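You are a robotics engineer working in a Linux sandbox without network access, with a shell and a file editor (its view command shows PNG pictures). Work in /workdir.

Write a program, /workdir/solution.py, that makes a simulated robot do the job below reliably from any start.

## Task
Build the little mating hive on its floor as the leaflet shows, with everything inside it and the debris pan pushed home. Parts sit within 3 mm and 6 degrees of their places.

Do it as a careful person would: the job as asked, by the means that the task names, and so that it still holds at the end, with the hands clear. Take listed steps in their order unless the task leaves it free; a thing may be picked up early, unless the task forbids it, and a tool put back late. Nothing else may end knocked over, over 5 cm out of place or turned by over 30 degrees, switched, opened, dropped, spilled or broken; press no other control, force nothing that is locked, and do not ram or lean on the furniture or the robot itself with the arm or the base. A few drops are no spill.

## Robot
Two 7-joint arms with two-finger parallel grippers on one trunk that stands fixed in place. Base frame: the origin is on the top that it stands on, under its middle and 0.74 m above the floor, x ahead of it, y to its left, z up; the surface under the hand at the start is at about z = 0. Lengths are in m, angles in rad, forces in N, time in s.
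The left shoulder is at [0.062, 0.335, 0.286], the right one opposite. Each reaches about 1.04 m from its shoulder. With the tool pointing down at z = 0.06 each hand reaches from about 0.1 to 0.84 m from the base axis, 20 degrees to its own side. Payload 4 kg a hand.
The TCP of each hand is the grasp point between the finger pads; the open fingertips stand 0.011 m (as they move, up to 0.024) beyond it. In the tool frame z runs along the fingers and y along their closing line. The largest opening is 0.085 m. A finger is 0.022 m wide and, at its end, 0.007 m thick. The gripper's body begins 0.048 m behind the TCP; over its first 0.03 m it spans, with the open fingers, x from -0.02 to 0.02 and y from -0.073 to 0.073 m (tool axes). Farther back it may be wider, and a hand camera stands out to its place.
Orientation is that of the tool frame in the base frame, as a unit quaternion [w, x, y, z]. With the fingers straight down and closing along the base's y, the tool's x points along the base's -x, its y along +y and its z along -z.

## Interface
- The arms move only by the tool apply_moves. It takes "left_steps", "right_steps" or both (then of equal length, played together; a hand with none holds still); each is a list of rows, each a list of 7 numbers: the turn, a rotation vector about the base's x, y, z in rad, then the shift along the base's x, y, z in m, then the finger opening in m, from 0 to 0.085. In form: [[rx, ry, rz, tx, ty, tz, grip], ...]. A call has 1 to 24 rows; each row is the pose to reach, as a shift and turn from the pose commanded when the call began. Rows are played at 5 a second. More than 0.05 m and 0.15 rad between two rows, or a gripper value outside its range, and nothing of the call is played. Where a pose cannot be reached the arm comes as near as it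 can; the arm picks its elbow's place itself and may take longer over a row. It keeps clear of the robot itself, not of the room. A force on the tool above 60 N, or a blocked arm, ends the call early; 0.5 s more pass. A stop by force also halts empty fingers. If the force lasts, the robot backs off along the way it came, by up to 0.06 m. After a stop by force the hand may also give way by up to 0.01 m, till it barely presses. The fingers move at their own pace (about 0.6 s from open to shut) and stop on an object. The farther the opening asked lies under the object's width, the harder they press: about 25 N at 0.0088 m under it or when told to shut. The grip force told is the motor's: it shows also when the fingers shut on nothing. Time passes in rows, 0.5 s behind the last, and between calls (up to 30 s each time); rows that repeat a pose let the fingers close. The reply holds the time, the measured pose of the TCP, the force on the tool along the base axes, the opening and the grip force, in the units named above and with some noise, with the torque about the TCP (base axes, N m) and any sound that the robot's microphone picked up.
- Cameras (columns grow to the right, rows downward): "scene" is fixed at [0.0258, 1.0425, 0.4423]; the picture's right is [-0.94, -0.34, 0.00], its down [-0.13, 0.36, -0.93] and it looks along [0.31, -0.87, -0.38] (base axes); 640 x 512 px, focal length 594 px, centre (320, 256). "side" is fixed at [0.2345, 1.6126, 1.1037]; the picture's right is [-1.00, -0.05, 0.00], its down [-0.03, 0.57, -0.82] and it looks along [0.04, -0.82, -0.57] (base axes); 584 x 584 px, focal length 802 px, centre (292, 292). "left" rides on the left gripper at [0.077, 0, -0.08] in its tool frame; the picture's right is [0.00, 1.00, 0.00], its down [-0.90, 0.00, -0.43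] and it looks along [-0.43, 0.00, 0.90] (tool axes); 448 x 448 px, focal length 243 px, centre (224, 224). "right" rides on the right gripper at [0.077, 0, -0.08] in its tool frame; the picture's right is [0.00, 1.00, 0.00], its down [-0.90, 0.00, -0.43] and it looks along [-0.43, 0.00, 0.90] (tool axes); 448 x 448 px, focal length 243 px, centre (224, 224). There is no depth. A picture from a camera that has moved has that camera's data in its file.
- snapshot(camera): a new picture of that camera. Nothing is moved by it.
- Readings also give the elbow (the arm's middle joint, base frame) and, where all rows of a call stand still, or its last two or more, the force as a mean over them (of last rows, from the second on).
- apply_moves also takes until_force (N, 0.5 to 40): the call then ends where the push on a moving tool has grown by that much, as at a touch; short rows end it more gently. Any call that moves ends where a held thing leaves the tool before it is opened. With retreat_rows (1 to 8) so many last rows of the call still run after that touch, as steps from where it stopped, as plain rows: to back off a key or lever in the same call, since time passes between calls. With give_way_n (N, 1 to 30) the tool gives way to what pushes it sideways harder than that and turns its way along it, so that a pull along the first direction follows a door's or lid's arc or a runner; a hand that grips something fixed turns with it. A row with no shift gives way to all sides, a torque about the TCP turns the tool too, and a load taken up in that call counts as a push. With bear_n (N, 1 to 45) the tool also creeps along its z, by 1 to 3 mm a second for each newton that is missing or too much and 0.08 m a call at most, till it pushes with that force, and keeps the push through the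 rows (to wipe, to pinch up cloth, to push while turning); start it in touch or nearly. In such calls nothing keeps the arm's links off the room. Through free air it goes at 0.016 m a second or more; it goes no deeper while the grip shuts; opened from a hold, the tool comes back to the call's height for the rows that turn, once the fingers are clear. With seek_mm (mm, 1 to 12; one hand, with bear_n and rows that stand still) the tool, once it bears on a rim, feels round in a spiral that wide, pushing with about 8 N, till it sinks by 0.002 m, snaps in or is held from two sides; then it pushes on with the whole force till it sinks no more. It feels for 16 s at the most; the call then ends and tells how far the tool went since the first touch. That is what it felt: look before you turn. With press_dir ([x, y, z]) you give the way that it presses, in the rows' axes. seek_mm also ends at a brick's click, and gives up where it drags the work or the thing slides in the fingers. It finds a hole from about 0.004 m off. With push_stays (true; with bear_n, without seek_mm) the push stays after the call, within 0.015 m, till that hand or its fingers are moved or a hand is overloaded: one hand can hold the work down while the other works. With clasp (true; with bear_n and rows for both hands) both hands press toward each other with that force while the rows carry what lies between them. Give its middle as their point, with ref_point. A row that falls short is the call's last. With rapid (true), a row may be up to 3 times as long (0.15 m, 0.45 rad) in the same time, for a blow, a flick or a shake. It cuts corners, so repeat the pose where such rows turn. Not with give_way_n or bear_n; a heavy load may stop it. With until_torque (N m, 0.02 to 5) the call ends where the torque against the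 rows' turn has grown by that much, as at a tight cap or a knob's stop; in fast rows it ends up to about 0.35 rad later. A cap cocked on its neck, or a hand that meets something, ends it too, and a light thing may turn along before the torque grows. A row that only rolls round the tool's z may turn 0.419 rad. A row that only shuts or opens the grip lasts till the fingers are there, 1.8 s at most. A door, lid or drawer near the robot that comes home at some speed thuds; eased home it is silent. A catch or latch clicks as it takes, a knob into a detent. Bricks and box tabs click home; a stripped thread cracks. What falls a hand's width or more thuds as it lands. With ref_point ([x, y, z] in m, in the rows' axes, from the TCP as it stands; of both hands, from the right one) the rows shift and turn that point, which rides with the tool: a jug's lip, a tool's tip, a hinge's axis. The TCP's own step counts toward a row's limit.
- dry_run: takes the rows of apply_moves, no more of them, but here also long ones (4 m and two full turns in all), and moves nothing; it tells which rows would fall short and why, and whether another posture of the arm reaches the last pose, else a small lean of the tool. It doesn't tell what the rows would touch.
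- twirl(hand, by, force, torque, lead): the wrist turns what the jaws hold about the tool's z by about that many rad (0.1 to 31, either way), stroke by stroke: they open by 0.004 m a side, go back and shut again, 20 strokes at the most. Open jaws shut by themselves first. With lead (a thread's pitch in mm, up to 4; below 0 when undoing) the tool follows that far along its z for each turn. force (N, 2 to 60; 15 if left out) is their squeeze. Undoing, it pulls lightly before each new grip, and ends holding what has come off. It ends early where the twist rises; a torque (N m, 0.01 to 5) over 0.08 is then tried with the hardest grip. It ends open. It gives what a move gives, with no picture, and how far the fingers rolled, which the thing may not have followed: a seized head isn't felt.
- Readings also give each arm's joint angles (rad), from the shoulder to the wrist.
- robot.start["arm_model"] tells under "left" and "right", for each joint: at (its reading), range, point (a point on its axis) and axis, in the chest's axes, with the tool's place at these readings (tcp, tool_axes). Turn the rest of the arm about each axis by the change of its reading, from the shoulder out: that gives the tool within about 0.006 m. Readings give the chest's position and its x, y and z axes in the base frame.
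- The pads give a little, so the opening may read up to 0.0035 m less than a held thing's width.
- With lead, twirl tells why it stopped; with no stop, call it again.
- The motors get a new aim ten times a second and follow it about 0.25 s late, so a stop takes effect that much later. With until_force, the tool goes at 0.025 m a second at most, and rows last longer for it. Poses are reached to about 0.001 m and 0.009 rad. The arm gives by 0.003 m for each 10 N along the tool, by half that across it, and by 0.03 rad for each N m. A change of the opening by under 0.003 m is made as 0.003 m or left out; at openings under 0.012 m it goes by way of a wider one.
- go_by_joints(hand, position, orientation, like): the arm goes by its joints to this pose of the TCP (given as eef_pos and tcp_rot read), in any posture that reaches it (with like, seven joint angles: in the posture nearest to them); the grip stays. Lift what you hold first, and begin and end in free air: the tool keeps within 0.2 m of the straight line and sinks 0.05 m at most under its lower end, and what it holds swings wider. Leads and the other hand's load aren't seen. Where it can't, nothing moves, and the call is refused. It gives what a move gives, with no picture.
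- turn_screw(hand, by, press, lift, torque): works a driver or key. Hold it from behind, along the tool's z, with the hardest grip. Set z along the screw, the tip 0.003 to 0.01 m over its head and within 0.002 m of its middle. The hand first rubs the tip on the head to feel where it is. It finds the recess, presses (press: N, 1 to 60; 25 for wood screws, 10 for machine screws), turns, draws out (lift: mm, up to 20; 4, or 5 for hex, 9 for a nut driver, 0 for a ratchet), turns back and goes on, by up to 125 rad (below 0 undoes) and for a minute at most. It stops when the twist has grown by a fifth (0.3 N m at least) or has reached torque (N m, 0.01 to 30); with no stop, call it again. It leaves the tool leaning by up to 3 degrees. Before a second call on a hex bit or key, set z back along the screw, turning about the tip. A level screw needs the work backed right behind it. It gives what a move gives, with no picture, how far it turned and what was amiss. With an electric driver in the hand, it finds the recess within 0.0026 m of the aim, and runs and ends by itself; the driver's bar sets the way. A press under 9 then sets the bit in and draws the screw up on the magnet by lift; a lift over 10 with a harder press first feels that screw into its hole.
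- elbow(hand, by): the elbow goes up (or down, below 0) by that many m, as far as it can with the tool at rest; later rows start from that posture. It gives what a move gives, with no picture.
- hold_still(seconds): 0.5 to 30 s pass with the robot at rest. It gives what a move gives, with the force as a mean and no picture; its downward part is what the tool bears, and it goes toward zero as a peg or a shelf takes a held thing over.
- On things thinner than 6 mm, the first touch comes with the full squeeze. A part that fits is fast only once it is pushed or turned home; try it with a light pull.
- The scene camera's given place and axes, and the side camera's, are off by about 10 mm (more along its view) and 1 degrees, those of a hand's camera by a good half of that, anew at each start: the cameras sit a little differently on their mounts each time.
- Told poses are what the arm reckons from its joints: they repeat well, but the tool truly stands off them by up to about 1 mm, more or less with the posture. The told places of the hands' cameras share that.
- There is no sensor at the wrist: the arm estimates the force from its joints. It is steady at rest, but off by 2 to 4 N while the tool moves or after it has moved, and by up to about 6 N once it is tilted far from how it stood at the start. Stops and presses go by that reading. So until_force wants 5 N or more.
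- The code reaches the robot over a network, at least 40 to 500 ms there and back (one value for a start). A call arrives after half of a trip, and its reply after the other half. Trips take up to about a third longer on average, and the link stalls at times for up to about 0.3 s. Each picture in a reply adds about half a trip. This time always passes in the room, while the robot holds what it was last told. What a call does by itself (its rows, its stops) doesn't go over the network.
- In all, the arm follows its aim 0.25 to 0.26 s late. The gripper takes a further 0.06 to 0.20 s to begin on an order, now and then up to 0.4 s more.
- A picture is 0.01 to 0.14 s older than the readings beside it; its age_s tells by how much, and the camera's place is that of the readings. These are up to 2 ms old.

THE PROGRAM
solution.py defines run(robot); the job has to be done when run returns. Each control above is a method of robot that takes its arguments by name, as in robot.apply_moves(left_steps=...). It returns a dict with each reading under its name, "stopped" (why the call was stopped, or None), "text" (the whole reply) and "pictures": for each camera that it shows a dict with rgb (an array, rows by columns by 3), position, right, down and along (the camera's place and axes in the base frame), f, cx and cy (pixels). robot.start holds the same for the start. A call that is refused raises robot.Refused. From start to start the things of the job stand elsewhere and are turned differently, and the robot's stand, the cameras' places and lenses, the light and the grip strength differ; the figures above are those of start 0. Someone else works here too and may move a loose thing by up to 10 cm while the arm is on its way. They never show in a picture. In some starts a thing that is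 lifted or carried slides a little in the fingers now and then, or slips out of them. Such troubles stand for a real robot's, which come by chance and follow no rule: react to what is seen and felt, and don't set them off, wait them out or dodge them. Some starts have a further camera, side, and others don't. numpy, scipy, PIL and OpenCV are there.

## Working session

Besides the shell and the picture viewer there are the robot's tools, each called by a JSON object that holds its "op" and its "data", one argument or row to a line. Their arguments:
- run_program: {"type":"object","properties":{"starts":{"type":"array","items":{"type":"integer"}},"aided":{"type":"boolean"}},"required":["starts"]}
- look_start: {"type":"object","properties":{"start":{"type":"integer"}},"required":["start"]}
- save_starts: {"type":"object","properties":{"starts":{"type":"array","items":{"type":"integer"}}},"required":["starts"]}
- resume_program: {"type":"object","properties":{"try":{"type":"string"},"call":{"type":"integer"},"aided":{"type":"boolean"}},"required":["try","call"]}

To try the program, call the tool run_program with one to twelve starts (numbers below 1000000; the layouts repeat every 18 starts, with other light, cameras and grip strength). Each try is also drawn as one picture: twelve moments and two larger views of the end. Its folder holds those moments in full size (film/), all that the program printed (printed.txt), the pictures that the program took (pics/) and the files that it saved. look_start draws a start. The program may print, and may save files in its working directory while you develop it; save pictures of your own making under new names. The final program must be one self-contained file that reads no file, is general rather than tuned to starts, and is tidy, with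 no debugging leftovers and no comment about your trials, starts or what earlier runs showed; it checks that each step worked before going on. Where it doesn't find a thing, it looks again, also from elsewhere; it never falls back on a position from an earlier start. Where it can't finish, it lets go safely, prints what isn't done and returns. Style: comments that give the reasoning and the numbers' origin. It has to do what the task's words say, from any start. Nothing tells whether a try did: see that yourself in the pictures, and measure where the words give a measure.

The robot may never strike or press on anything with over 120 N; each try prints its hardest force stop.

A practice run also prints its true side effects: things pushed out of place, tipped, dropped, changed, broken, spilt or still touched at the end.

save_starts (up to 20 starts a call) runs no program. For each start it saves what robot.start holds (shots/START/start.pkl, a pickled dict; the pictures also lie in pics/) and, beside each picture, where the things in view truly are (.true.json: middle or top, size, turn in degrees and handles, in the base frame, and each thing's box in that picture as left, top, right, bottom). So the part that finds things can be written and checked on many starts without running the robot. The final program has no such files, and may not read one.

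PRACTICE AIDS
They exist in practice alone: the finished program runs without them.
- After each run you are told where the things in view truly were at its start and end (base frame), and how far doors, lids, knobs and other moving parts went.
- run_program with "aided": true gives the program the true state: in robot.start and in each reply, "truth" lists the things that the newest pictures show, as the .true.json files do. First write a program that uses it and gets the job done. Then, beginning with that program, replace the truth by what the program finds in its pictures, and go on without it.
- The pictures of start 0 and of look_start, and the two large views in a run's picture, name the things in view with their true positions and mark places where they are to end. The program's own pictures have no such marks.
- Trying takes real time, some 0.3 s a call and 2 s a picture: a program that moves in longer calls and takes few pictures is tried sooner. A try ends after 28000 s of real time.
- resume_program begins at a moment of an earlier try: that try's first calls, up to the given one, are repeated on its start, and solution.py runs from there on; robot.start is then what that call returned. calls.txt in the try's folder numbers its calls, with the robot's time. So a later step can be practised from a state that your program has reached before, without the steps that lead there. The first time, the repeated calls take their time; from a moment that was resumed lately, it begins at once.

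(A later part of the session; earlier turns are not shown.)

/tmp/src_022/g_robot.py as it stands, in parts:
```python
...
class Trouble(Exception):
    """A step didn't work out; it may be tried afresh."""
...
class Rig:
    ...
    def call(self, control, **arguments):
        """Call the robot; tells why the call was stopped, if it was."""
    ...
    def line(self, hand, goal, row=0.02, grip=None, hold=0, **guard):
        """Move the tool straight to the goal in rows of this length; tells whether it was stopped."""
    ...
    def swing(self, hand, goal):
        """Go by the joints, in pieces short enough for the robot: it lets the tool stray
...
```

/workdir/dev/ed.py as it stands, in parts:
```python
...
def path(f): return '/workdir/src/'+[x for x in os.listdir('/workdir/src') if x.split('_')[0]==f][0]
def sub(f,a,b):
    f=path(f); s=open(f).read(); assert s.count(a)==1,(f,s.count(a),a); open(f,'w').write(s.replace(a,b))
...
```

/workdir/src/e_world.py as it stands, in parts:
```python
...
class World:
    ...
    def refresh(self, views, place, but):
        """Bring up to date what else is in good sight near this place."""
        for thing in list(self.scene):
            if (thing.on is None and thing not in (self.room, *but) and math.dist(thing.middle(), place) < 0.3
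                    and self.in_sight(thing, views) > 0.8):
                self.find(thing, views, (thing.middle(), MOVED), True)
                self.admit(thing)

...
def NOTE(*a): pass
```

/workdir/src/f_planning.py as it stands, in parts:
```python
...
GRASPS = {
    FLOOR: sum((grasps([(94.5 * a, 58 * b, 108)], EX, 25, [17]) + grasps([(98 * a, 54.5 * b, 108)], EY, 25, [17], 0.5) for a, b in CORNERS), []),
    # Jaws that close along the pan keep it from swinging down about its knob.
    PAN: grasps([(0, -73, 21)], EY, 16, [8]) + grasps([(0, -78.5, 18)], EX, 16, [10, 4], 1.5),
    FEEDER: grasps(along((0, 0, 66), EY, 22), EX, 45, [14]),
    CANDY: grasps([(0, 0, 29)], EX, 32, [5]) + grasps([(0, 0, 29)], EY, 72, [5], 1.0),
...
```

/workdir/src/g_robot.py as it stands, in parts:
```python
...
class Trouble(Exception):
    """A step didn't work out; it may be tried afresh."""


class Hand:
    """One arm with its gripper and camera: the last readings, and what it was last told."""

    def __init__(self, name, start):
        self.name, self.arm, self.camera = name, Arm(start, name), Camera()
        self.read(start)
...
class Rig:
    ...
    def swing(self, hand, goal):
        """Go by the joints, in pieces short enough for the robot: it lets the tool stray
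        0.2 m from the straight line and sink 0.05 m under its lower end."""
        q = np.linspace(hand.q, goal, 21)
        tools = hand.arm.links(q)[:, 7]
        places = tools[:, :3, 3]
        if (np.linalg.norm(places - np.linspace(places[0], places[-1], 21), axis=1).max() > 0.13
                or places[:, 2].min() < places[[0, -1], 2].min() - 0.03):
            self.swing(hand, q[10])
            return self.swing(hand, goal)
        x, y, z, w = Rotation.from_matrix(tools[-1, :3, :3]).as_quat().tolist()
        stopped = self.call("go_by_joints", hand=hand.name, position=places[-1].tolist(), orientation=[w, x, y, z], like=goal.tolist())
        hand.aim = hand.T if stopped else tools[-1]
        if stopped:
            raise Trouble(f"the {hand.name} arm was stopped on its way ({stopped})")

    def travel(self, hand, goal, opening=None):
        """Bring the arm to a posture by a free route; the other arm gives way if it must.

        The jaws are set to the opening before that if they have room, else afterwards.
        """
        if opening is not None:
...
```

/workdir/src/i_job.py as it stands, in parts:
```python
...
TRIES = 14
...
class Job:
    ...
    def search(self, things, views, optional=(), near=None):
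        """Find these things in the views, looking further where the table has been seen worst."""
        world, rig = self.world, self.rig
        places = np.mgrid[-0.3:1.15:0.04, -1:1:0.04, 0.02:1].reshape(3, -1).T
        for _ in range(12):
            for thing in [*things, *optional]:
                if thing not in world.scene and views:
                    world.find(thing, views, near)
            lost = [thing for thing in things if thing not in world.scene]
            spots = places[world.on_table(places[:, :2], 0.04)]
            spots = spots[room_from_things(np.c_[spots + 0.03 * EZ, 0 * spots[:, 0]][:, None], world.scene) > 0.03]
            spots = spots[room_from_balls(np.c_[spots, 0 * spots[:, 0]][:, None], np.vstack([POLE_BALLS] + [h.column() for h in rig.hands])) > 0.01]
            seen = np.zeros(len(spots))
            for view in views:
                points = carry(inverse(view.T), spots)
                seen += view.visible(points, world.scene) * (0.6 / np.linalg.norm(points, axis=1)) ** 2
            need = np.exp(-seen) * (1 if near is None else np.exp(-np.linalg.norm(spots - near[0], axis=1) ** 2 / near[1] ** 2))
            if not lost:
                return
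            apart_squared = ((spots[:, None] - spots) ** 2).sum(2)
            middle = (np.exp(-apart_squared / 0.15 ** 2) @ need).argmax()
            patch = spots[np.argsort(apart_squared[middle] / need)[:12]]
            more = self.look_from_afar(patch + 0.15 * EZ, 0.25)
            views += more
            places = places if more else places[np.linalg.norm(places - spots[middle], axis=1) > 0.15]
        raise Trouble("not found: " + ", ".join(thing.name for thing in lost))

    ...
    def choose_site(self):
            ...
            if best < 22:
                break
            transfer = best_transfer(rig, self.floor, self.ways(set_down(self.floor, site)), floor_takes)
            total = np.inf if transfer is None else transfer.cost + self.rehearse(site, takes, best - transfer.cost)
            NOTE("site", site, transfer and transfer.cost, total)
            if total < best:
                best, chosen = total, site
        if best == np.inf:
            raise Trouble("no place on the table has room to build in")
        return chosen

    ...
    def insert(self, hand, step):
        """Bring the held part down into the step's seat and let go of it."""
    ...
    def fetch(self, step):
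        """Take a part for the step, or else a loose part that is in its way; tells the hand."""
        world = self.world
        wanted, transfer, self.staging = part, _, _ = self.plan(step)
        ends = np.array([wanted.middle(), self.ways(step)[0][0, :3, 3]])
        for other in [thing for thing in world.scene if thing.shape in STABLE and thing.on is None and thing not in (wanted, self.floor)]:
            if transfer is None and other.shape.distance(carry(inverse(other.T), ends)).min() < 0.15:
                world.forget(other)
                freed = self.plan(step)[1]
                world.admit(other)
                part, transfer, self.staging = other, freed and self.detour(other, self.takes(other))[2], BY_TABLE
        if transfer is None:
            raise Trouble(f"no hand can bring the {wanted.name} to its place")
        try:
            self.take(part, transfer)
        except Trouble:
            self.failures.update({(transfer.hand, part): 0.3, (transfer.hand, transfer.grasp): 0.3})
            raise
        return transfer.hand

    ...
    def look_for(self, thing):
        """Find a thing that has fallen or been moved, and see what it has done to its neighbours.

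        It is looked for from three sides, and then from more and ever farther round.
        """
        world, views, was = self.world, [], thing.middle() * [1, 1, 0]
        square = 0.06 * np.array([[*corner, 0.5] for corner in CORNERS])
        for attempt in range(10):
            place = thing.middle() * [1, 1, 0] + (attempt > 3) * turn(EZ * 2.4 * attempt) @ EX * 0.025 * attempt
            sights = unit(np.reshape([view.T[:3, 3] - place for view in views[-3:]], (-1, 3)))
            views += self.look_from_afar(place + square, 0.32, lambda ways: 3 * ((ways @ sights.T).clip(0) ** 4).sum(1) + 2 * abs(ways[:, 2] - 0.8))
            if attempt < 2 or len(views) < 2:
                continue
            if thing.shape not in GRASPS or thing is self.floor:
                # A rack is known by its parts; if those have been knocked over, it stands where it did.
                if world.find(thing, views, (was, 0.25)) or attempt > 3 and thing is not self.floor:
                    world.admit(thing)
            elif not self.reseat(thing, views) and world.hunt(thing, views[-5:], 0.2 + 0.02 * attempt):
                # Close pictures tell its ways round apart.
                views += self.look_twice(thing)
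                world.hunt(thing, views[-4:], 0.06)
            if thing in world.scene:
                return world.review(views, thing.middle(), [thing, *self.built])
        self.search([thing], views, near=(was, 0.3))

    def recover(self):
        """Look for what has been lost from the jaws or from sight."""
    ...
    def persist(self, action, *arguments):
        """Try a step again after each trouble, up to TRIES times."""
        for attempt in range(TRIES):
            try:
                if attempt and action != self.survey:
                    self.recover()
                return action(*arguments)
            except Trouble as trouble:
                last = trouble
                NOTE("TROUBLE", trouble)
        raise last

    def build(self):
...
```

```bash
cd /workdir; cat dev/ed.py; cp -r src /tmp/src_023pre; python3 - <<'E'
import sys; sys.path.insert(0,'dev')
from ed import *
sub('g','''    """A step didn't work out; it may be tried afresh."""
''','''    """A step didn't work out; it may be tried afresh."""
    tries = 1


class Impasse(Trouble):
    """A long search, for a thing or for a way, has ended with nothing; it counts as several tries."""
    tries = 5
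''')
sub('g','''        stopped = self.call("go_by_joints", hand=hand.name, position=places[-1].tolist(), orientation=[w, x, y, z], like=goal.tolist())
        hand.aim = hand.T if stopped else tools[-1]
''','''        try:
            stopped = self.call("go_by_joints", hand=hand.name, position=places[-1].tolist(), orientation=[w, x, y, z], like=goal.tolist())
            hand.aim = hand.T if stopped else tools[-1]
        except Trouble:
            # Where the robot finds no way it is led: by halves, and the last short piece in rows.
            if abs(goal - hand.q).max() > 0.25:
                self.swing(hand, q[10])
                return self.swing(hand, goal)
            stopped = self.line(hand, tools[-1])
''')
sub('i','raise Trouble("not found: "','raise Impasse("not found: "')
sub('i','raise Trouble("no place on the table has','raise Impasse("no place on the table has')
sub('i','raise Trouble(f"no hand can bring the {wanted.name}','raise Impasse(f"no hand can bring the {wanted.name}')
sub('i','''        for attempt in range(TRIES):
            try:
                if attempt and action != self.survey:
                    self.recover()
                return action(*arguments)
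            except Trouble as trouble:
                last = trouble
                NOTE("TROUBLE", trouble)
        raise last
''','''        tries = 0
        while True:
            try:
                if tries and action != self.survey:
                    self.recover()
                return action(*arguments)
            except Trouble as trouble:
                NOTE("TROUBLE", trouble)
                tries += trouble.tries
                if tries >= TRIES:
                    raise
''')
sub('i','''            if thing.shape not in GRASPS or thing is self.floor:
                # A rack''','''            if attempt == 2:
                world.refresh(views, was, [])
            if thing.shape not in GRASPS or thing is self.floor:
                # A rack''')
E
echo "{'upto':15}" > dev/cfg.txt; dev/mk.sh dev/tail.py; cat src/f_planning.py
```

```text
import os
def path(f): return '/workdir/src/'+[x for x in os.listdir('/workdir/src') if x.split('_')[0]==f][0]
def sub(f,a,b):
    f=path(f); s=open(f).read(); assert s.count(a)==1,(f,s.count(a),a); open(f,'w').write(s.replace(a,b))
def cut(f,a,b,new):
    """replace from a up to (not including) b"""
    f=path(f); s=open(f).read(); assert s.count(a)==1,(f,s.count(a),a); i=s.index(a); j=s.index(b,i+1) if b else len(s); open(f,'w').write(s[:i]+new+s[j:])
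3089 solution.py

# ----------------------------------------------------------------------------
# Planning: room to move, grasps, postures and routes.
# ----------------------------------------------------------------------------
NO_BALLS = np.zeros((0, 4))
AMPLE = 0.05
WIDE = 0.085
SWIVELS = np.array([0, -0.3, 0.3, -0.65, 0.65, -1.0, 1.0])


def room_from_things(balls, things, table=True):
    """For each set of balls, how near it comes to the things or the table (AMPLE at most)."""
    flat_list = balls.reshape(-1, 4)
    undersides = flat_list[:, 2] - flat_list[:, 3]
    gaps = np.minimum(undersides, AMPLE) if table else np.full(len(undersides), AMPLE)
    for thing in things:
        T, shape = thing.T, thing.shape
        near = np.flatnonzero(undersides < thing.middle()[2] + abs(T[2, :3]) @ shape.half + AMPLE)
        local = (flat_list[near, :3] - T[:3, 3]) @ T[:3, :3]
        close = (np.maximum(abs(local - shape.middle) - shape.half, 0) ** 2).sum(1) < (flat_list[near, 3] + AMPLE) ** 2
        near = near[close]
        gaps[near] = np.minimum(gaps[near], shape.distance(local[close]) - flat_list[near, 3])
    return gaps.reshape(balls.shape[:-1]).min(-1)


def room_from_balls(balls, others):
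    """For each set of balls, how near it comes to other balls (one set for all, or one for each)."""
    balls, others = np.float32(balls), np.float32(others)
    a, b = balls[..., :3], others[..., :3]
    squares = (a * a).sum(-1)[..., None] + (b * b).sum(-1)[..., None, :] - 2 * a @ b.swapaxes(-1, -2)
    return (np.sqrt(abs(squares)) - balls[..., 3:] - others[..., None, :, 3]).min((-1, -2))


def placed(tools, balls):
    """The balls of a tool frame at each of these poses."""
    centres = balls[:, :3] @ tools[..., :3, :3].swapaxes(-1, -2) + tools[..., None, :3, 3]
    return np.concatenate([centres, np.broadcast_to(balls[:, 3:], (*centres.shape[:-1], 1))], -1)


def raised(T, heights):
    return shifted(T, np.outer(heights, EZ))


class Space:
    """The room that one arm has among some things and the rest of the robot.

    The limbs' shapes and paths are less exactly known than the hand's, so they are
    given 8 mm more from things; the robot itself is given 18 mm more, since
    it refuses to come closer than about 15 mm to itself.
    """

    def __init__(self, arm, things, others, gap, load=NO_BALLS):
        self.arm, self.things, self.gap, self.load = arm, things, gap, load
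        self.others = np.vstack([TRUNK_BALLS, others])

    def room(self, q, hand_too=True):
        out, carriers = [np.zeros(0)], self.arm.carriers
        column, upper, limbs = (carriers == 0).sum(), (carriers <= 1).sum(), len(carriers)
        for i in range(0, len(q), 200):
            balls = self.arm.balls(q[i:i + 200], self.gap, self.load)
            from_robot = np.minimum(room_from_balls(balls[:, column:], self.others),
                                    room_from_balls(balls[:, (carriers <= 3).sum():], balls[:, :upper]))
            from_things = room_from_things(balls[:, column:limbs], self.things) - 8 * MM
            if hand_too:
                from_things = np.minimum(from_things, room_from_things(balls[:, limbs:], self.things))
            out.append(np.minimum(from_robot - 18 * MM, from_things))
        return np.concatenate(out)

    def postures(self, lines, hand_too=False):
        """For each line of tool poses: the best postures along it, and what they cost (inf: none).

        Dear are a swung elbow, little room, joints near their stops, and a stretched
        elbow or wrist, where small steps of the tool ask for large ones of the joints.
        """
        count, length = lines.shape[:2]
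        best, costs = np.zeros((count, length, 7)), np.full(count, np.inf)
        for swivel in SWIVELS:
            todo = np.flatnonzero(costs > abs(swivel) + 0.15)
            if len(todo) == 0:
                break
            q, good = self.arm.solve(lines[todo], swivel)
            q, good = q.reshape(-1, length, 7), good.reshape(-1, length).all(1)
            good &= (abs(np.diff(q, axis=1)) < 1.5).all((1, 2))
            todo, q = todo[good], q[good]
            room = self.room(q.reshape(-1, 7), hand_too).reshape(-1, length).min(1)
            cost = (abs(swivel) + 40 * (0.03 - room).clip(0) + np.where(room > 0.012 * hand_too, 0, np.inf)
                    + 5 * (0.25 - self.arm.slack(q).min(1)).clip(0) + 3 * (0.6 - q[..., 3].min(1)).clip(0)
                    + 4 * (0.35 - abs(q[..., 5]).min(1)).clip(0))
            better = cost < costs[todo]
            best[todo[better]], costs[todo[better]] = q[better], cost[better]
        return best, costs

    def route(self, start, goal, lean=np.pi):
        """Postures that lead from start to goal by straight moves of the joints, or None.

        The shortest way over random by-places is tried, and what proves blocked is struck
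        out.  lean is how far a load may tip on the way.  20 mm of room are wanted, except
        near the ends, and less is put up with only if there is no such way.
        """
        ends = np.array([start, goal])
        end_rooms = self.room(ends)
        uprights = self.arm.links(ends)[:, 7, 2, :3]

        def passable(q, wanted):
            tools = self.arm.links(q)[:, 7]
            way = np.linalg.norm((q[:, None] - ends) * LEVERS, axis=2)
            needed = np.minimum(wanted, (np.minimum(end_rooms, 0.01) - MM + 0.15 * way).min(1))
            level = (tools[:, 2, :3] @ uprights.T).max(1) > math.cos(lean + math.acos(min(1, uprights[0] @ uprights[1])) / 2) - (lean > 2)
            return level & (self.room(q) >= needed)

        for wanted, count, spread in (0.02, 0, 0), (0.02, 60, 0.08), (0.012, 200, 0.14), (0.005, 400, 0.2):
            shares = DICE.uniform(-0.3, 1.3, (count, 1)).clip(0, 1)
            seeds = start + shares * (goal - start) + DICE.normal(0, spread, (count, 7)) * [2, 0, 2, 0, 0, 0, 0]
            nodes = ends
            if count:
                tools = self.arm.links(start + shares * (goal - start))[:, 7]
                # By-places lie aside from the straight way, above it, or drawn in toward the column.
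                aside, above, inward = DICE.uniform(0, 1, (3, count, 1))
                tools[:, :3, 3] += (aside * DICE.normal(0, spread, (count, 3)) + above * (0.15 + spread) * EZ
                                    + inward ** 2 * 0.6 * (self.arm.shoulder - tools[:, :3, 3]) * [1, 1, 0])
                if lean < np.pi / 2:
                    tools[:, :3, :3] = Rotation.from_rotvec(np.cross(tools[:, :3, :3] @ uprights[0], EZ)).as_matrix() @ tools[:, :3, :3]
                vias, good = self.arm.settle(seeds, tools, 10)
                vias = vias[good & (self.arm.slack(vias) > 0.1)]
                nodes = np.vstack([ends, vias[passable(vias, wanted + 5 * MM)]]) if len(vias) else ends
            # Each stop on the way costs as much as 0.15 m of travel.
            lengths = np.linalg.norm((nodes[:, None] - nodes) * LEVERS, axis=2) + 0.15
            checked = set()
            for _ in range(2 + count):
                distances, previous = dijkstra(lengths, directed=False, indices=1, return_predecessors=True)
                if np.isinf(distances[0]):
                    break
                path = [0]
                while path[-1] != 1:
                    path.append(previous[path[-1]])
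                for a, b in set(itertools.pairwise(path)) - checked:
                    q = on_the_way(nodes[[a, b]], 0.015)
                    if not (passable(q[len(q) // 12::6], wanted).all() and passable(q, wanted).all()):
                        lengths[a, b] = lengths[b, a] = np.inf
                        break
                    checked.add((a, b))
                else:
                    return list(nodes[path[1:]])
        return None


# About how far the hand's outermost parts move for each radian of each joint.
LEVERS = np.array([0.7, 0.7, 0.5, 0.55, 0.35, 0.35, 0.15])


def on_the_way(route, spacing):
    """Postures all along a route, so close that no part of the arm goes farther than the spacing between two."""
    return np.vstack([a + steps(abs(b - a) @ LEVERS, spacing)[:, None] * (b - a) for a, b in itertools.pairwise(route)])


class Grasp:
    """The tool's pose in a thing's frame, the width that the jaws close on, a cost, and
    whether the open jaws come and go straight along the fingers rather than from above."""

    def __init__(self, tool, width, cost=0.0, straight=False):
        self.tool, self.width, self.cost, self.straight = tool, width, cost, straight


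def way_off(tools, straight):
    """The direction in which the open jaws leave: always in the pads' plane, and the more
    along the fingers the more level that lies."""
    y, z = tools[..., :3, 1], tools[..., :3, 2]
    return unit(np.where(np.array(straight)[..., None], -z, EZ - y[..., 2:] * y - abs(y[..., 2:]) * z))


def open_hand(gap):
    return np.vstack([HAND_BALLS, finger_balls(min(gap, WIDE))])


def grasps(centres, across, width, beyond, cost=0.0):
    """Grasps from every side round the line on which the jaws close, with the camera either way.

    The pads meet the thing at one of the centres (mm) and the fingertips reach beyond it
    by one of these lengths; the earlier a centre is named and the longer the length, the better.
    """
    found = []
    for (i, centre), extra in itertools.product(enumerate(centres), beyond):
        for pitch, sign in itertools.product(np.radians(np.arange(0, 360, 12)), (1, -1)):
            y = sign * unit(across)
            z = turn(y * pitch) @ (-EZ if abs(y[2]) < 0.9 else EX)
            tool = pose(np.array(centre) * MM + z * (extra * MM - fingertip(width * MM)), np.array([np.cross(y, z), y, z]).T)
            found.append(Grasp(tool, width * MM, cost + 0.5 * ((i + 1) // 2) + 75 * MM * (beyond[0] - extra)))
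    return found


def along(centre, axis, *offsets):
    """The centre, and the places either way from it along an axis."""
    return [centre] + [centre + sign * offset * axis for offset in offsets for sign in (1, -1)]


CORNERS = list(itertools.product((1, -1), repeat=2))
GRASPS = {
    FLOOR: sum((grasps([(94.5 * a, 58 * b, 108)], EX, 25, [17]) + grasps([(98 * a, 54.5 * b, 108)], EY, 25, [17], 0.5) for a, b in CORNERS), []),
    # Jaws that close along the pan keep it from swinging down about its knob.
    PAN: grasps([(0, -73, 21)], EY, 16, [8]) + grasps([(0, -78.5, 18)], EX, 16, [10, 4], 1.5),
    FEEDER: grasps(along((0, 0, 66), EY, 22), EX, 45, [14]),
    CANDY: grasps([(0, 0, 29)], EX, 32, [5]) + grasps([(0, 0, 29)], EY, 72, [5], 1.0),
    END_WALL: grasps(along((0, 0, 91), EX, 24), EY, 8, [17, 8]),
    ENTRANCE_WALL: grasps(along((0, 0, 91), EX, 24), EY, 8, [17, 8]),
    SIDE_WALL: grasps(along((0, 0, 85), EX, 40), EY, 8, [15, 6]),
    EXCLUDER: grasps(along((0, 0, 94), EY, 25), EX, 6, [9, 4]),
    BLOCK: grasps(along((0, 0, 17), EX, 4, 7.5), EY, 50, [7, 3]) + grasps(along((0, 0, 16), EY, 14), EX, 12, [7, 2]),
    FRAME: grasps(along((0, 0, 82), EY, 25), EX, 18, [12, 8, 4]),
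    # The crown board hangs level from its middle batten only; the others serve to fetch it from afar.
    CROWN: (grasps(along((0, 0, 16), EY, 20, 36), EX, 14, [7, 3])
            + sum((grasps([(82 * a, 36 * b, 17.5)], EX, 14, [5], 9.0) for a, b in CORNERS), [])),
    CELL: sum((grasps([(0, 0, 38)], turn(EZ * angle) @ EX, 21.6, [4]) for angle in np.radians(np.arange(0, 180, 15))), []),
    ROOF: grasps(along((0, 0, 48), EX, 16), EY, 14, [8, 3]) + grasps([(0, 0, 48)], EX, 60, [8, 3], 0.7),
}


def bite(shape, tools, width):
    """For each tool pose in the shape's frame: on how many square millimetres both pads lie on it."""
    x, back = np.mgrid[-10:11:2, 1:26:2].reshape(2, -1) * MM
    pads = np.array([np.c_[x, np.full(len(x), side * (width / 2 - 0.8 * MM)), fingertip(width) - back, 0 * x] for side in (1, -1)])
    points = placed(tools[:, None], pads.reshape(-1, 4))[..., :3]
    return 4 * (shape.distance(points.reshape(-1, 3)) == 0).reshape(-1, 2, len(x)).all(1).sum(1)


@functools.cache
def pinches(shape):
    """Grasps drawn at random on any two opposite faces, for a part that lies any way.

    They are the dearer the less of the pads is used and the farther the part's middle lies from them.
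    """
    boxes = np.flatnonzero(~shape.round) if shape is not FLOOR else []
    # On its broad side the feeder just fits between the jaws, from bottom to rim.
    found = grasps([(14, 0, 40), (-14, 0, 40)], EZ, 80, [12], 4.0) if shape is FEEDER else []
    found = [grasp for grasp in found if grasp.tool[0, 2] * grasp.tool[0, 3] < -0.8 * abs(grasp.tool[0, 3])]
    alone, count = [Thing("part", shape, np.eye(4))], 8000
    for i, j, axis in itertools.product(boxes, boxes, range(3)):
        low, high = np.maximum(shape.low[i], shape.low[j]), np.minimum(shape.high[i], shape.high[j])
        width, across = shape.high[j, axis] - shape.low[i, axis], np.eye(3)[axis]
        low[axis] = high[axis] = shape.low[i, axis] + width / 2
        if not 0 < width < 0.075 or (high > low).sum() < 2:
            continue
        y = DICE.choice([1, -1], (count, 1)) * across
        z = spins(across, np.radians(DICE.choice(np.r_[0:360:15, 0:360:45, 0:360:90], count))) @ np.roll(across, 1)
        x = np.cross(y, z)
        tips = DICE.uniform(low, high, (count, 3)) + DICE.uniform(0, 12 * MM, (count, 1)) * z + DICE.uniform(-9 * MM, 9 * MM, (count, 1)) * x
        # The tips' corners stop 1.6 mm short of the far side, on which the part may be lying.
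        beyond = (tips - shape.middle) * np.sign(z) + 11 * MM * abs(x) - shape.half + 1.6 * MM
        tips -= beyond.clip(0) * np.sign(z) * (abs(z) > 0.45)
        tools = poses_of(np.stack([x, y, z], 2), tips - fingertip(width) * z)
        tools = tools[room_from_things(placed(tools, finger_balls(width + 4 * MM)), alone, False) > MM][:1200]
        tools = tools[room_from_things(placed(tools, HAND_BALLS), alone, False) > 4 * MM]
        areas, tips = bite(shape, tools, width), tools[:, :3, 3] + fingertip(width) * tools[:, :3, 2]
        costs = 2 + (250 - areas).clip(0) / 60 + 25 * np.linalg.norm(np.cross(tips - shape.middle, across), axis=1)
        found += [Grasp(tools[k], width, costs[k], True) for k in np.flatnonzero(areas > 45)[:int(120 + 4000 * (high - low).sum())]]
    return found


def push(pitch, sign):
    """Nearly shut fingers, 3 mm over the pan's tab and 4 mm behind its knob."""
    gap, y, z = 5 * MM, sign * EX, turn(EX * pitch) @ -EZ
    tips = [(0, back * MM, (6 + 11 * abs(math.sin(pitch))) * MM) for back in range(-130, -80)]
    tools = np.array([pose(tip - z * fingertip(gap), np.array([np.cross(y, z), y, z]).T) for tip in tips])
    knob = Thing("knob", Shape(rod(0, -73, 8, (3, 28), RED)), np.eye(4))
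    return Grasp(tools[room_from_things(placed(tools, finger_balls(gap)), [knob], False) > 4 * MM][-1], gap)


PUSHES = [push(pitch, sign) for pitch in np.radians(np.arange(-48, 49, 12)) for sign in (1, -1)]
```

{"op": "run_program", "data": {
  "starts": [3,4,7,8,10,11,12,14,15,16],
  "aided": true
}}

```text
start 3: the program ran to its end; ended at 1940 s after 907 calls; force stops 0; side effects: none; picture: runs/023_start3/film.png
truly, at the start (base frame, m): hive floor middle [0.487, -0.157, 0.067], turned -99.0 degrees; debris pan middle [0.401, 0.112, 0.014], turned -85.0 degrees; notched side wall middle [0.184, -0.137, 0.058], turned -12.0 degrees; notched side wall middle [0.192, -0.094, 0.058], turned -12.0 degrees; entrance wall middle [0.166, -0.223, 0.058], turned -12.0 degrees; end wall middle [0.175, -0.18, 0.058], turned -12.0 degrees; wax frame middle [0.745, -0.169, 0.051], turned -6.0 degrees; wax frame middle [0.699, -0.164, 0.051], turned -6.0 degrees; wax frame middle [0.653, -0.159, 0.051], turned -6.0 degrees; queen excluder middle [0.79, -0.174, 0.057], turned -6.0 degrees; feeder middle [0.717, 0.069, 0.04], turned 80.0 degrees; bee candy middle [0.608, 0.046, 0.017], turned 87.0 degrees; crown board middle [0.163, 0.082, 0.011], turned 108.0 degrees; queen cell middle [-0.122, -0.056, 0.022], turned 43.0 degrees; entrance block middle [0.03, -0.239, 0.012], turned -179.0 degrees; hive roof middle [0.912, -0.014, 0.029], turned -88.0 degrees
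truly, at the end (base frame, m): hive floor middle [0.539, -0.219, 0.067], turned -93.0 degrees; debris pan middle [0.516, -0.233, 0.018], turned -94.0 degrees; notched side wall middle [0.48, -0.233, 0.076], turned -93.0 degrees; notched side wall middle [0.597, -0.238, 0.076], turned -93.0 degrees; entrance wall middle [0.544, -0.138, 0.076], turned 177.0 degrees; end wall middle [0.533, -0.333, 0.076], turned 177.0 degrees; wax frame middle [0.542, -0.17, 0.082], turned -93.0 degrees; wax frame middle [0.538, -0.236, 0.082], turned -93.0 degrees; wax frame middle [0.54, -0.203, 0.082], turned 87.0 degrees; queen excluder middle [0.538, -0.26, 0.076], turned 87.0 degrees; feeder middle [0.534, -0.293, 0.066], turned -94.0 degrees; bee candy middle [0.534, -0.296, 0.047], turned 85.0 degrees; crown board middle [0.539, -0.236, 0.137], turned -93.0 degrees; queen cell middle [0.541, -0.186, 0.124], turned 15.0 degrees; entrance block middle [0.544, -0.125, 0.038], turned 87.0 degrees; hive roof middle [0.539, -0.235, 0.147], turned -93.0 degrees
DONE 15

start 4: the program ran to its end; ended at 2231 s after 1003 calls; force stops 0; side effects: none; picture: runs/023_start4/film.png
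truly, at the start (base frame, m): hive floor middle [0.475, 0.086, 0.067], turned -13.0 degrees; debris pan middle [0.614, -0.123, 0.014], turned 120.0 degrees; notched side wall middle [0.732, 0.179, 0.058], turned 179.0 degrees; notched side wall middle [0.732, 0.135, 0.058], turned 179.0 degrees; entrance wall middle [0.734, 0.267, 0.058], turned 179.0 degrees; end wall middle [0.733, 0.223, 0.058], turned 179.0 degrees; wax frame middle [0.145, 0.164, 0.051], turned 175.0 degrees; wax frame middle [0.191, 0.16, 0.051], turned 175.0 degrees; wax frame middle [0.237, 0.156, 0.051], turned 175.0 degrees; queen excluder middle [0.1, 0.168, 0.057], turned 175.0 degrees; feeder middle [0.348, -0.08, 0.04], turned -159.0 degrees; bee candy middle [-0.049, 0.165, 0.017], turned 115.0 degrees; crown board middle [0.903, -0.041, 0.011], turned 88.0 degrees; queen cell middle [0.514, 0.323, 0.022], turned 69.0 degrees; entrance block middle [0.933, 0.242, 0.012], turned 38.0 degrees; hive roof middle [0.013, -0.189, 0.029], turned 2.0 degrees
truly, at the end (base frame, m): hive floor middle [0.484, 0.137, 0.067], turned -12.0 degrees; debris pan middle [0.495, 0.112, 0.018], turned -12.0 degrees; notched side wall middle [0.488, 0.077, 0.076], turned -12.0 degrees; notched side wall middle [0.512, 0.19, 0.076], turned -12.0 degrees; entrance wall middle [0.404, 0.155, 0.076], turned -102.0 degrees; end wall middle [0.596, 0.114, 0.076], turned 78.0 degrees; wax frame middle [0.435, 0.147, 0.082], turned 168.0 degrees; wax frame middle [0.467, 0.14, 0.082], turned -12.0 degrees; wax frame middle [0.5, 0.134, 0.082], turned 168.0 degrees; queen excluder middle [0.524, 0.129, 0.076], turned 168.0 degrees; feeder middle [0.557, 0.123, 0.066], turned -12.0 degrees; bee candy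 middle [0.558, 0.123, 0.047], turned 167.0 degrees; crown board middle [0.5, 0.133, 0.137], turned -12.0 degrees; queen cell middle [0.452, 0.143, 0.124], turned 55.0 degrees; entrance block middle [0.392, 0.156, 0.038], turned -12.0 degrees; hive roof middle [0.498, 0.135, 0.147], turned -12.0 degrees
DONE 15

start 7: the program ran to its end; ended at 2158 s after 1052 calls; force stops 0; side effects: none; picture: runs/023_start7/film.png
truly, at the start (base frame, m): hive floor middle [0.44, 0.098, 0.067], turned -89.0 degrees; debris pan middle [0.432, -0.15, 0.014], turned 178.0 degrees; notched side wall middle [0.662, 0.162, 0.058], turned -179.0 degrees; notched side wall middle [0.663, 0.118, 0.058], turned -179.0 degrees; entrance wall middle [0.66, 0.25, 0.058], turned -179.0 degrees; end wall middle [0.661, 0.206, 0.058], turned -179.0 degrees; wax frame middle [0.241, 0.104, 0.051], turned 177.0 degrees; wax frame middle [0.287, 0.102, 0.051], turned 177.0 degrees; wax frame middle [0.333, 0.099, 0.051], turned 177.0 degrees; queen excluder middle [0.195, 0.107, 0.057], turned 177.0 degrees; feeder middle [0.376, 0.327, 0.04], turned -48.0 degrees; bee candy middle [-0.138, 0.194, 0.017], turned -42.0 degrees; crown board middle [0.889, -0.003, 0.011], turned 105.0 degrees; queen cell middle [0.979, 0.148, 0.022], turned 149.0 degrees; entrance block middle [1.006, 0.016, 0.012], turned 5.0 degrees; hive roof middle [0.209, -0.12, 0.029], turned -11.0 degrees
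truly, at the end (base frame, m): hive floor middle [0.491, 0.022, 0.067], turned -180.0 degrees; debris pan middle [0.474, 0.044, 0.018], turned -180.0 degrees; notched side wall middle [0.475, -0.036, 0.076], turned -180.0 degrees; notched side wall middle [0.474, 0.079, 0.076], turned -180.0 degrees; entrance wall middle [0.573, 0.023, 0.076], turned -90.0 degrees; end wall middle [0.377, 0.02, 0.076], turned 90.0 degrees; wax frame middle [0.508, 0.022, 0.082], turned 0.0 degrees; wax frame middle [0.474, 0.022, 0.082], turned 1.0 degrees; wax frame middle [0.541, 0.022, 0.082], turned 0.0 degrees; queen excluder middle [0.45, 0.021, 0.076], turned -180.0 degrees; feeder middle [0.417, 0.022, 0.066], turned -179.0 degrees; bee candy middle [0.415, 0.023, 0.047], turned -1.0 degrees; crown board middle [0.475, 0.021, 0.137], turned -180.0 degrees; queen cell middle [0.525, 0.021, 0.124], turned 94.0 degrees; entrance block middle [0.585, 0.023, 0.038], turned -180.0 degrees; hive roof middle [0.475, 0.023, 0.147], turned -179.0 degrees
DONE 15

start 8: the program did not end by itself; ended at 64 s after 29 calls; force stops 0; side effects: none; picture: runs/023_start8/film.png
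truly, at the start (base frame, m): hive floor middle [0.26, -0.338, 0.067], turned -158.0 degrees; debris pan middle [0.487, -0.3, 0.014], turned -90.0 degrees; notched side wall middle [0.187, -0.028, 0.058], turned -98.0 degrees; notched side wall middle [0.231, -0.034, 0.058], turned -98.0 degrees; entrance wall middle [0.1, -0.015, 0.058], turned -98.0 degrees; end wall middle [0.144, -0.021, 0.058], turned -98.0 degrees; wax frame middle [0.315, -0.586, 0.051], turned -83.0 degrees; wax frame middle [0.31, -0.54, 0.051], turned -83.0 degrees; wax frame middle [0.305, -0.495, 0.051], turned -83.0 degrees; queen excluder middle [0.321, -0.632, 0.057], turned -83.0 degrees; feeder middle [0.447, -0.553, 0.04], turned -27.0 degrees; bee candy middle [0.116, -0.662, 0.017], turned -138.0 degrees; crown board middle [0.464, 0.088, 0.011], turned 99.0 degrees; queen cell middle [0.292, -0.117, 0.022], turned 110.0 degrees; entrance block middle [0.296, 0.207, 0.012], turned 86.0 degrees; hive roof middle [0.303, -0.809, 0.029], turned -76.0 degrees
truly, at the end (base frame, m): hive floor middle [0.26, -0.338, 0.067], turned -158.0 degrees; debris pan middle [0.487, -0.3, 0.014], turned -90.0 degrees; notched side wall middle [0.187, -0.028, 0.058], turned -98.0 degrees; notched side wall middle [0.231, -0.034, 0.058], turned -98.0 degrees; entrance wall middle [0.1, -0.015, 0.058], turned -98.0 degrees; end wall middle [0.144, -0.021, 0.058], turned -98.0 degrees; wax frame middle [0.315, -0.586, 0.051], turned -83.0 degrees; wax frame middle [0.31, -0.54, 0.051], turned -83.0 degrees; wax frame middle [0.305, -0.495, 0.051], turned -83.0 degrees; queen excluder middle [0.321, -0.632, 0.057], turned -83.0 degrees; feeder middle [0.447, -0.553, 0.04], turned -27.0 degrees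; bee candy middle [0.116, -0.662, 0.017], turned -138.0 degrees; crown board middle [0.464, 0.088, 0.011], turned 99.0 degrees; queen cell middle [0.292, -0.117, 0.022], turned 110.0 degrees; entrance block middle [0.296, 0.207, 0.012], turned 86.0 degrees; hive roof middle [0.303, -0.809, 0.029], turned -76.0 degrees

start 10: the program ran to its end; ended at 1362 s after 526 calls; force stops 0; side effects: none; picture: runs/023_start10/film.png
truly, at the start (base frame, m): hive floor middle [0.236, 0.016, 0.067], turned -141.0 degrees; debris pan middle [0.487, 0.04, 0.014], turned 3.0 degrees; notched side wall middle [0.277, 0.282, 0.058], turned -91.0 degrees; notched side wall middle [0.321, 0.281, 0.058], turned -91.0 degrees; entrance wall middle [0.189, 0.283, 0.058], turned -91.0 degrees; end wall middle [0.233, 0.282, 0.058], turned -91.0 degrees; wax frame middle [0.197, -0.307, 0.051], turned -85.0 degrees; wax frame middle [0.193, -0.261, 0.051], turned -85.0 degrees; wax frame middle [0.189, -0.215, 0.051], turned -85.0 degrees; queen excluder middle [0.201, -0.353, 0.057], turned -85.0 degrees; feeder middle [0.382, -0.182, 0.04], turned 114.0 degrees; bee candy middle [0.067, -0.564, 0.017], turned -166.0 degrees; crown board middle [0.322, 0.558, 0.011], turned -8.0 degrees; queen cell middle [0.034, 0.425, 0.022], turned 92.0 degrees; entrance block middle [0.402, 0.349, 0.012], turned -89.0 degrees; hive roof middle [0.469, -0.485, 0.029], turned 65.0 degrees
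truly, at the end (base frame, m): hive floor middle [0.237, 0.015, 0.067], turned -141.0 degrees; debris pan middle [0.21, 0.022, 0.018], turned -140.0 degrees; notched side wall middle [0.261, -0.04, 0.076], turned -141.0 degrees; notched side wall middle [0.187, 0.05, 0.076], turned -140.0 degrees; entrance wall middle [0.3, 0.067, 0.076], turned -51.0 degrees; end wall middle [0.149, -0.058, 0.076], turned 129.0 degrees; wax frame middle [0.197, -0.307, 0.051], turned -85.0 degrees; wax frame middle [0.193, -0.261, 0.051], turned -85.0 degrees; wax frame middle [0.189, -0.215, 0.051], turned -85.0 degrees; queen excluder middle [0.205, -0.01, 0.076], turned 39.0 degrees; feeder middle [0.179, -0.033, 0.066], turned 39.0 degrees; bee candy middle [0.178, -0.032, 0.047], turned 41.0 degrees; crown board middle [0.322, 0.558, 0.011], turned -8.0 degrees; queen cell middle [0.034, 0.425, 0.022], turned 92.0 degrees; entrance block middle [0.308, 0.075, 0.038], turned 40.0 degrees; hive roof middle [0.469, -0.485, 0.029], turned 65.0 degrees
FAILED no free route for the left arm

start 11: the program did not end by itself; ended at 54 s after 28 calls; force stops 0; side effects: none; picture: runs/023_start11/film.png
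truly, at the start (base frame, m): hive floor middle [0.445, 0.285, 0.067], turned 99.0 degrees; debris pan middle [0.673, -0.066, 0.014], turned 168.0 degrees; notched side wall middle [0.706, 0.154, 0.058], turned 155.0 degrees; notched side wall middle [0.687, 0.115, 0.058], turned 155.0 degrees; entrance wall middle [0.743, 0.234, 0.058], turned 155.0 degrees; end wall middle [0.724, 0.194, 0.058], turned 155.0 degrees; wax frame middle [0.222, 0.188, 0.051], turned -174.0 degrees; wax frame middle [0.268, 0.193, 0.051], turned -174.0 degrees; wax frame middle [0.314, 0.198, 0.051], turned -174.0 degrees; queen excluder middle [0.177, 0.182, 0.057], turned -174.0 degrees; feeder middle [0.048, 0.182, 0.04], turned 38.0 degrees; bee candy middle [-0.002, -0.112, 0.017], turned -152.0 degrees; crown board middle [0.99, -0.007, 0.011], turned 134.0 degrees; queen cell middle [0.975, 0.323, 0.022], turned -171.0 degrees; entrance block middle [1.048, 0.286, 0.012], turned 61.0 degrees; hive roof middle [0.202, -0.038, 0.029], turned 98.0 degrees
truly, at the end (base frame, m): hive floor middle [0.445, 0.285, 0.067], turned 99.0 degrees; debris pan middle [0.673, -0.066, 0.014], turned 168.0 degrees; notched side wall middle [0.706, 0.154, 0.058], turned 155.0 degrees; notched side wall middle [0.687, 0.115, 0.058], turned 155.0 degrees; entrance wall middle [0.743, 0.234, 0.058], turned 155.0 degrees; end wall middle [0.724, 0.194, 0.058], turned 155.0 degrees; wax frame middle [0.222, 0.188, 0.051], turned -174.0 degrees; wax frame middle [0.268, 0.193, 0.051], turned -174.0 degrees; wax frame middle [0.314, 0.198, 0.051], turned -174.0 degrees; queen excluder middle [0.177, 0.182, 0.057], turned -174.0 degrees; feeder middle [0.048, 0.182, 0.04], turned 38.0 degrees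; bee candy middle [-0.002, -0.112, 0.017], turned -152.0 degrees; crown board middle [0.99, -0.007, 0.011], turned 134.0 degrees; queen cell middle [0.975, 0.323, 0.022], turned -171.0 degrees; entrance block middle [1.048, 0.286, 0.012], turned 61.0 degrees; hive roof middle [0.202, -0.038, 0.029], turned 98.0 degrees

start 12: the program ran to its end; ended at 1717 s after 889 calls; force stops 0; side effects: none; picture: runs/023_start12/film.png
truly, at the start (base frame, m): hive floor middle [0.119, 0.183, 0.067], turned 173.0 degrees; debris pan middle [0.328, 0.443, 0.014], turned 160.0 degrees; notched side wall middle [0.132, 0.512, 0.058], turned -88.0 degrees; notched side wall middle [0.176, 0.514, 0.058], turned -88.0 degrees; entrance wall middle [0.044, 0.509, 0.058], turned -88.0 degrees; end wall middle [0.088, 0.51, 0.058], turned -88.0 degrees; wax frame middle [0.173, -0.064, 0.051], turned -120.0 degrees; wax frame middle [0.196, -0.024, 0.051], turned -120.0 degrees; wax frame middle [0.218, 0.016, 0.051], turned -120.0 degrees; queen excluder middle [0.15, -0.104, 0.057], turned -120.0 degrees; feeder middle [-0.003, -0.205, 0.04], turned 67.0 degrees; bee candy middle [0.241, -0.301, 0.017], turned -179.0 degrees; crown board middle [0.435, 0.761, 0.011], turned 82.0 degrees; queen cell middle [0.232, 0.596, 0.022], turned 59.0 degrees; entrance block middle [0.274, 0.787, 0.012], turned 84.0 degrees; hive roof middle [0.471, -0.093, 0.029], turned 87.0 degrees
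truly, at the end (base frame, m): hive floor middle [0.377, 0.191, 0.067], turned -90.0 degrees; debris pan middle [0.354, 0.175, 0.018], turned -90.0 degrees; notched side wall middle [0.319, 0.175, 0.076], turned -90.0 degrees; notched side wall middle [0.435, 0.175, 0.076], turned -90.0 degrees; entrance wall middle [0.376, 0.272, 0.076], turned -180.0 degrees; end wall middle [0.378, 0.076, 0.076], turned 0.0 degrees; wax frame middle [0.376, 0.241, 0.082], turned 90.0 degrees; wax frame middle [0.376, 0.208, 0.082], turned 90.0 degrees; wax frame middle [0.377, 0.175, 0.082], turned -90.0 degrees; queen excluder middle [0.377, 0.151, 0.076], turned 90.0 degrees; feeder middle [0.377, 0.117, 0.066], turned -90.0 degrees; bee candy middle [0.381, 0.12, 0.047], turned -90.0 degrees; crown board middle [0.377, 0.175, 0.137], turned -90.0 degrees; queen cell middle [0.377, 0.225, 0.124], turned -25.0 degrees; entrance block middle [0.376, 0.285, 0.038], turned -90.0 degrees; hive roof middle [0.377, 0.174, 0.147], turned 91.0 degrees
DONE 15

start 14: the program ran to its end; ended at 1615 s after 826 calls; force stops 0; side effects: none; picture: runs/023_start14/film.png
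truly, at the start (base frame, m): hive floor middle [0.425, -0.134, 0.067], turned -111.0 degrees; debris pan middle [0.455, 0.115, 0.014], turned -82.0 degrees; notched side wall middle [0.228, 0.16, 0.058], turned -102.0 degrees; notched side wall middle [0.272, 0.15, 0.058], turned -102.0 degrees; entrance wall middle [0.142, 0.178, 0.058], turned -102.0 degrees; end wall middle [0.185, 0.169, 0.058], turned -102.0 degrees; wax frame middle [0.339, -0.438, 0.051], turned -97.0 degrees; wax frame middle [0.344, -0.392, 0.051], turned -97.0 degrees; wax frame middle [0.35, -0.346, 0.051], turned -97.0 degrees; queen excluder middle [0.333, -0.483, 0.057], turned -97.0 degrees; feeder middle [0.16, -0.356, 0.04], turned 14.0 degrees; bee candy middle [0.369, -0.707, 0.017], turned -61.0 degrees; crown board middle [0.44, 0.441, 0.011], turned 87.0 degrees; queen cell middle [0.278, 0.365, 0.022], turned -92.0 degrees; entrance block middle [0.157, 0.47, 0.012], turned 170.0 degrees; hive roof middle [0.117, -0.619, 0.029], turned -6.0 degrees
truly, at the end (base frame, m): hive floor middle [0.426, -0.134, 0.067], turned -111.0 degrees; debris pan middle [0.399, -0.141, 0.018], turned -111.0 degrees; notched side wall middle [0.366, -0.129, 0.076], turned -110.0 degrees; notched side wall middle [0.475, -0.17, 0.076], turned -111.0 degrees; entrance wall middle [0.454, -0.058, 0.076], turned 159.0 degrees; end wall middle [0.386, -0.242, 0.076], turned -21.0 degrees; wax frame middle [0.444, -0.087, 0.082], turned 69.0 degrees; wax frame middle [0.432, -0.119, 0.082], turned -111.0 degrees; wax frame middle [0.42, -0.149, 0.082], turned -111.0 degrees; queen excluder middle [0.412, -0.172, 0.076], turned -111.0 degrees; feeder middle [0.401, -0.205, 0.066], turned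 69.0 degrees; bee candy middle [0.404, -0.205, 0.047], turned -109.0 degrees; crown board middle [0.42, -0.15, 0.137], turned -111.0 degrees; queen cell middle [0.438, -0.103, 0.124], turned -85.0 degrees; entrance block middle [0.46, -0.047, 0.038], turned -111.0 degrees; hive roof middle [0.421, -0.149, 0.147], turned -111.0 degrees
DONE 15

start 15: the program did not end by itself; ended at 57 s after 28 calls; force stops 0; side effects: none; picture: runs/023_start15/film.png
truly, at the start (base frame, m): hive floor middle [0.177, -0.004, 0.067], turned -73.0 degrees; debris pan middle [0.372, -0.019, 0.014], turned -93.0 degrees; notched side wall middle [0.249, 0.317, 0.058], turned -94.0 degrees; notched side wall middle [0.292, 0.313, 0.058], turned -94.0 degrees; entrance wall middle [0.161, 0.323, 0.058], turned -94.0 degrees; end wall middle [0.205, 0.32, 0.058], turned -94.0 degrees; wax frame middle [0.186, -0.296, 0.051], turned -90.0 degrees; wax frame middle [0.186, -0.25, 0.051], turned -90.0 degrees; wax frame middle [0.186, -0.204, 0.051], turned -90.0 degrees; queen excluder middle [0.187, -0.342, 0.057], turned -90.0 degrees; feeder middle [-0.008, -0.472, 0.04], turned -75.0 degrees; bee candy middle [0.212, -0.459, 0.017], turned -4.0 degrees; crown board middle [0.251, 0.558, 0.011], turned -177.0 degrees; queen cell middle [0.467, 0.324, 0.022], turned -80.0 degrees; entrance block middle [-0.059, 0.434, 0.012], turned -51.0 degrees; hive roof middle [0.362, -0.467, 0.029], turned 90.0 degrees
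truly, at the end (base frame, m): hive floor middle [0.177, -0.004, 0.067], turned -73.0 degrees; debris pan middle [0.372, -0.019, 0.014], turned -93.0 degrees; notched side wall middle [0.249, 0.317, 0.058], turned -94.0 degrees; notched side wall middle [0.292, 0.313, 0.058], turned -94.0 degrees; entrance wall middle [0.161, 0.323, 0.058], turned -94.0 degrees; end wall middle [0.205, 0.32, 0.058], turned -94.0 degrees; wax frame middle [0.186, -0.296, 0.051], turned -90.0 degrees; wax frame middle [0.186, -0.25, 0.051], turned -90.0 degrees; wax frame middle [0.186, -0.204, 0.051], turned -90.0 degrees; queen excluder middle [0.187, -0.342, 0.057], turned -90.0 degrees; feeder middle [-0.008, -0.472, 0.04], turned -75.0 degrees; bee candy middle [0.212, -0.459, 0.017], turned -4.0 degrees; crown board middle [0.251, 0.558, 0.011], turned -177.0 degrees; queen cell middle [0.467, 0.324, 0.022], turned -80.0 degrees; entrance block middle [-0.059, 0.434, 0.012], turned -51.0 degrees; hive roof middle [0.362, -0.467, 0.029], turned 90.0 degrees

start 16: the program did not end by itself; ended at 54 s after 28 calls; force stops 0; side effects: none; picture: runs/023_start16/film.png
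truly, at the start (base frame, m): hive floor middle [0.37, -0.214, 0.067], turned 15.0 degrees; debris pan middle [0.461, 0.022, 0.014], turned -114.0 degrees; notched side wall middle [0.113, -0.132, 0.058], turned 0.0 degrees; notched side wall middle [0.113, -0.088, 0.058], turned 0.0 degrees; entrance wall middle [0.113, -0.22, 0.058], turned 0.0 degrees; end wall middle [0.113, -0.176, 0.058], turned 0.0 degrees; wax frame middle [0.717, -0.182, 0.051], turned -12.0 degrees; wax frame middle [0.672, -0.173, 0.051], turned -12.0 degrees; wax frame middle [0.627, -0.163, 0.051], turned -12.0 degrees; queen excluder middle [0.762, -0.191, 0.057], turned -12.0 degrees; feeder middle [0.706, 0.012, 0.04], turned -60.0 degrees; bee candy middle [0.821, -0.32, 0.017], turned 101.0 degrees; crown board middle [0.211, 0.053, 0.011], turned 10.0 degrees; queen cell middle [-0.082, -0.117, 0.022], turned -71.0 degrees; entrance block middle [-0.214, -0.247, 0.012], turned -82.0 degrees; hive roof middle [0.935, -0.026, 0.029], turned -79.0 degrees
truly, at the end (base frame, m): hive floor middle [0.37, -0.214, 0.067], turned 15.0 degrees; debris pan middle [0.461, 0.022, 0.014], turned -114.0 degrees; notched side wall middle [0.113, -0.132, 0.058], turned 0.0 degrees; notched side wall middle [0.113, -0.088, 0.058], turned 0.0 degrees; entrance wall middle [0.113, -0.22, 0.058], turned 0.0 degrees; end wall middle [0.113, -0.176, 0.058], turned 0.0 degrees; wax frame middle [0.717, -0.182, 0.051], turned -12.0 degrees; wax frame middle [0.672, -0.173, 0.051], turned -12.0 degrees; wax frame middle [0.627, -0.163, 0.051], turned -12.0 degrees; queen excluder middle [0.762, -0.191, 0.057], turned -12.0 degrees; feeder middle [0.706, 0.012, 0.04], turned -60.0 degrees; bee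 candy middle [0.821, -0.32, 0.017], turned 101.0 degrees; crown board middle [0.211, 0.053, 0.011], turned 10.0 degrees; queen cell middle [-0.082, -0.117, 0.022], turned -71.0 degrees; entrance block middle [-0.214, -0.247, 0.012], turned -82.0 degrees; hive roof middle [0.935, -0.026, 0.029], turned -79.0 degrees
```

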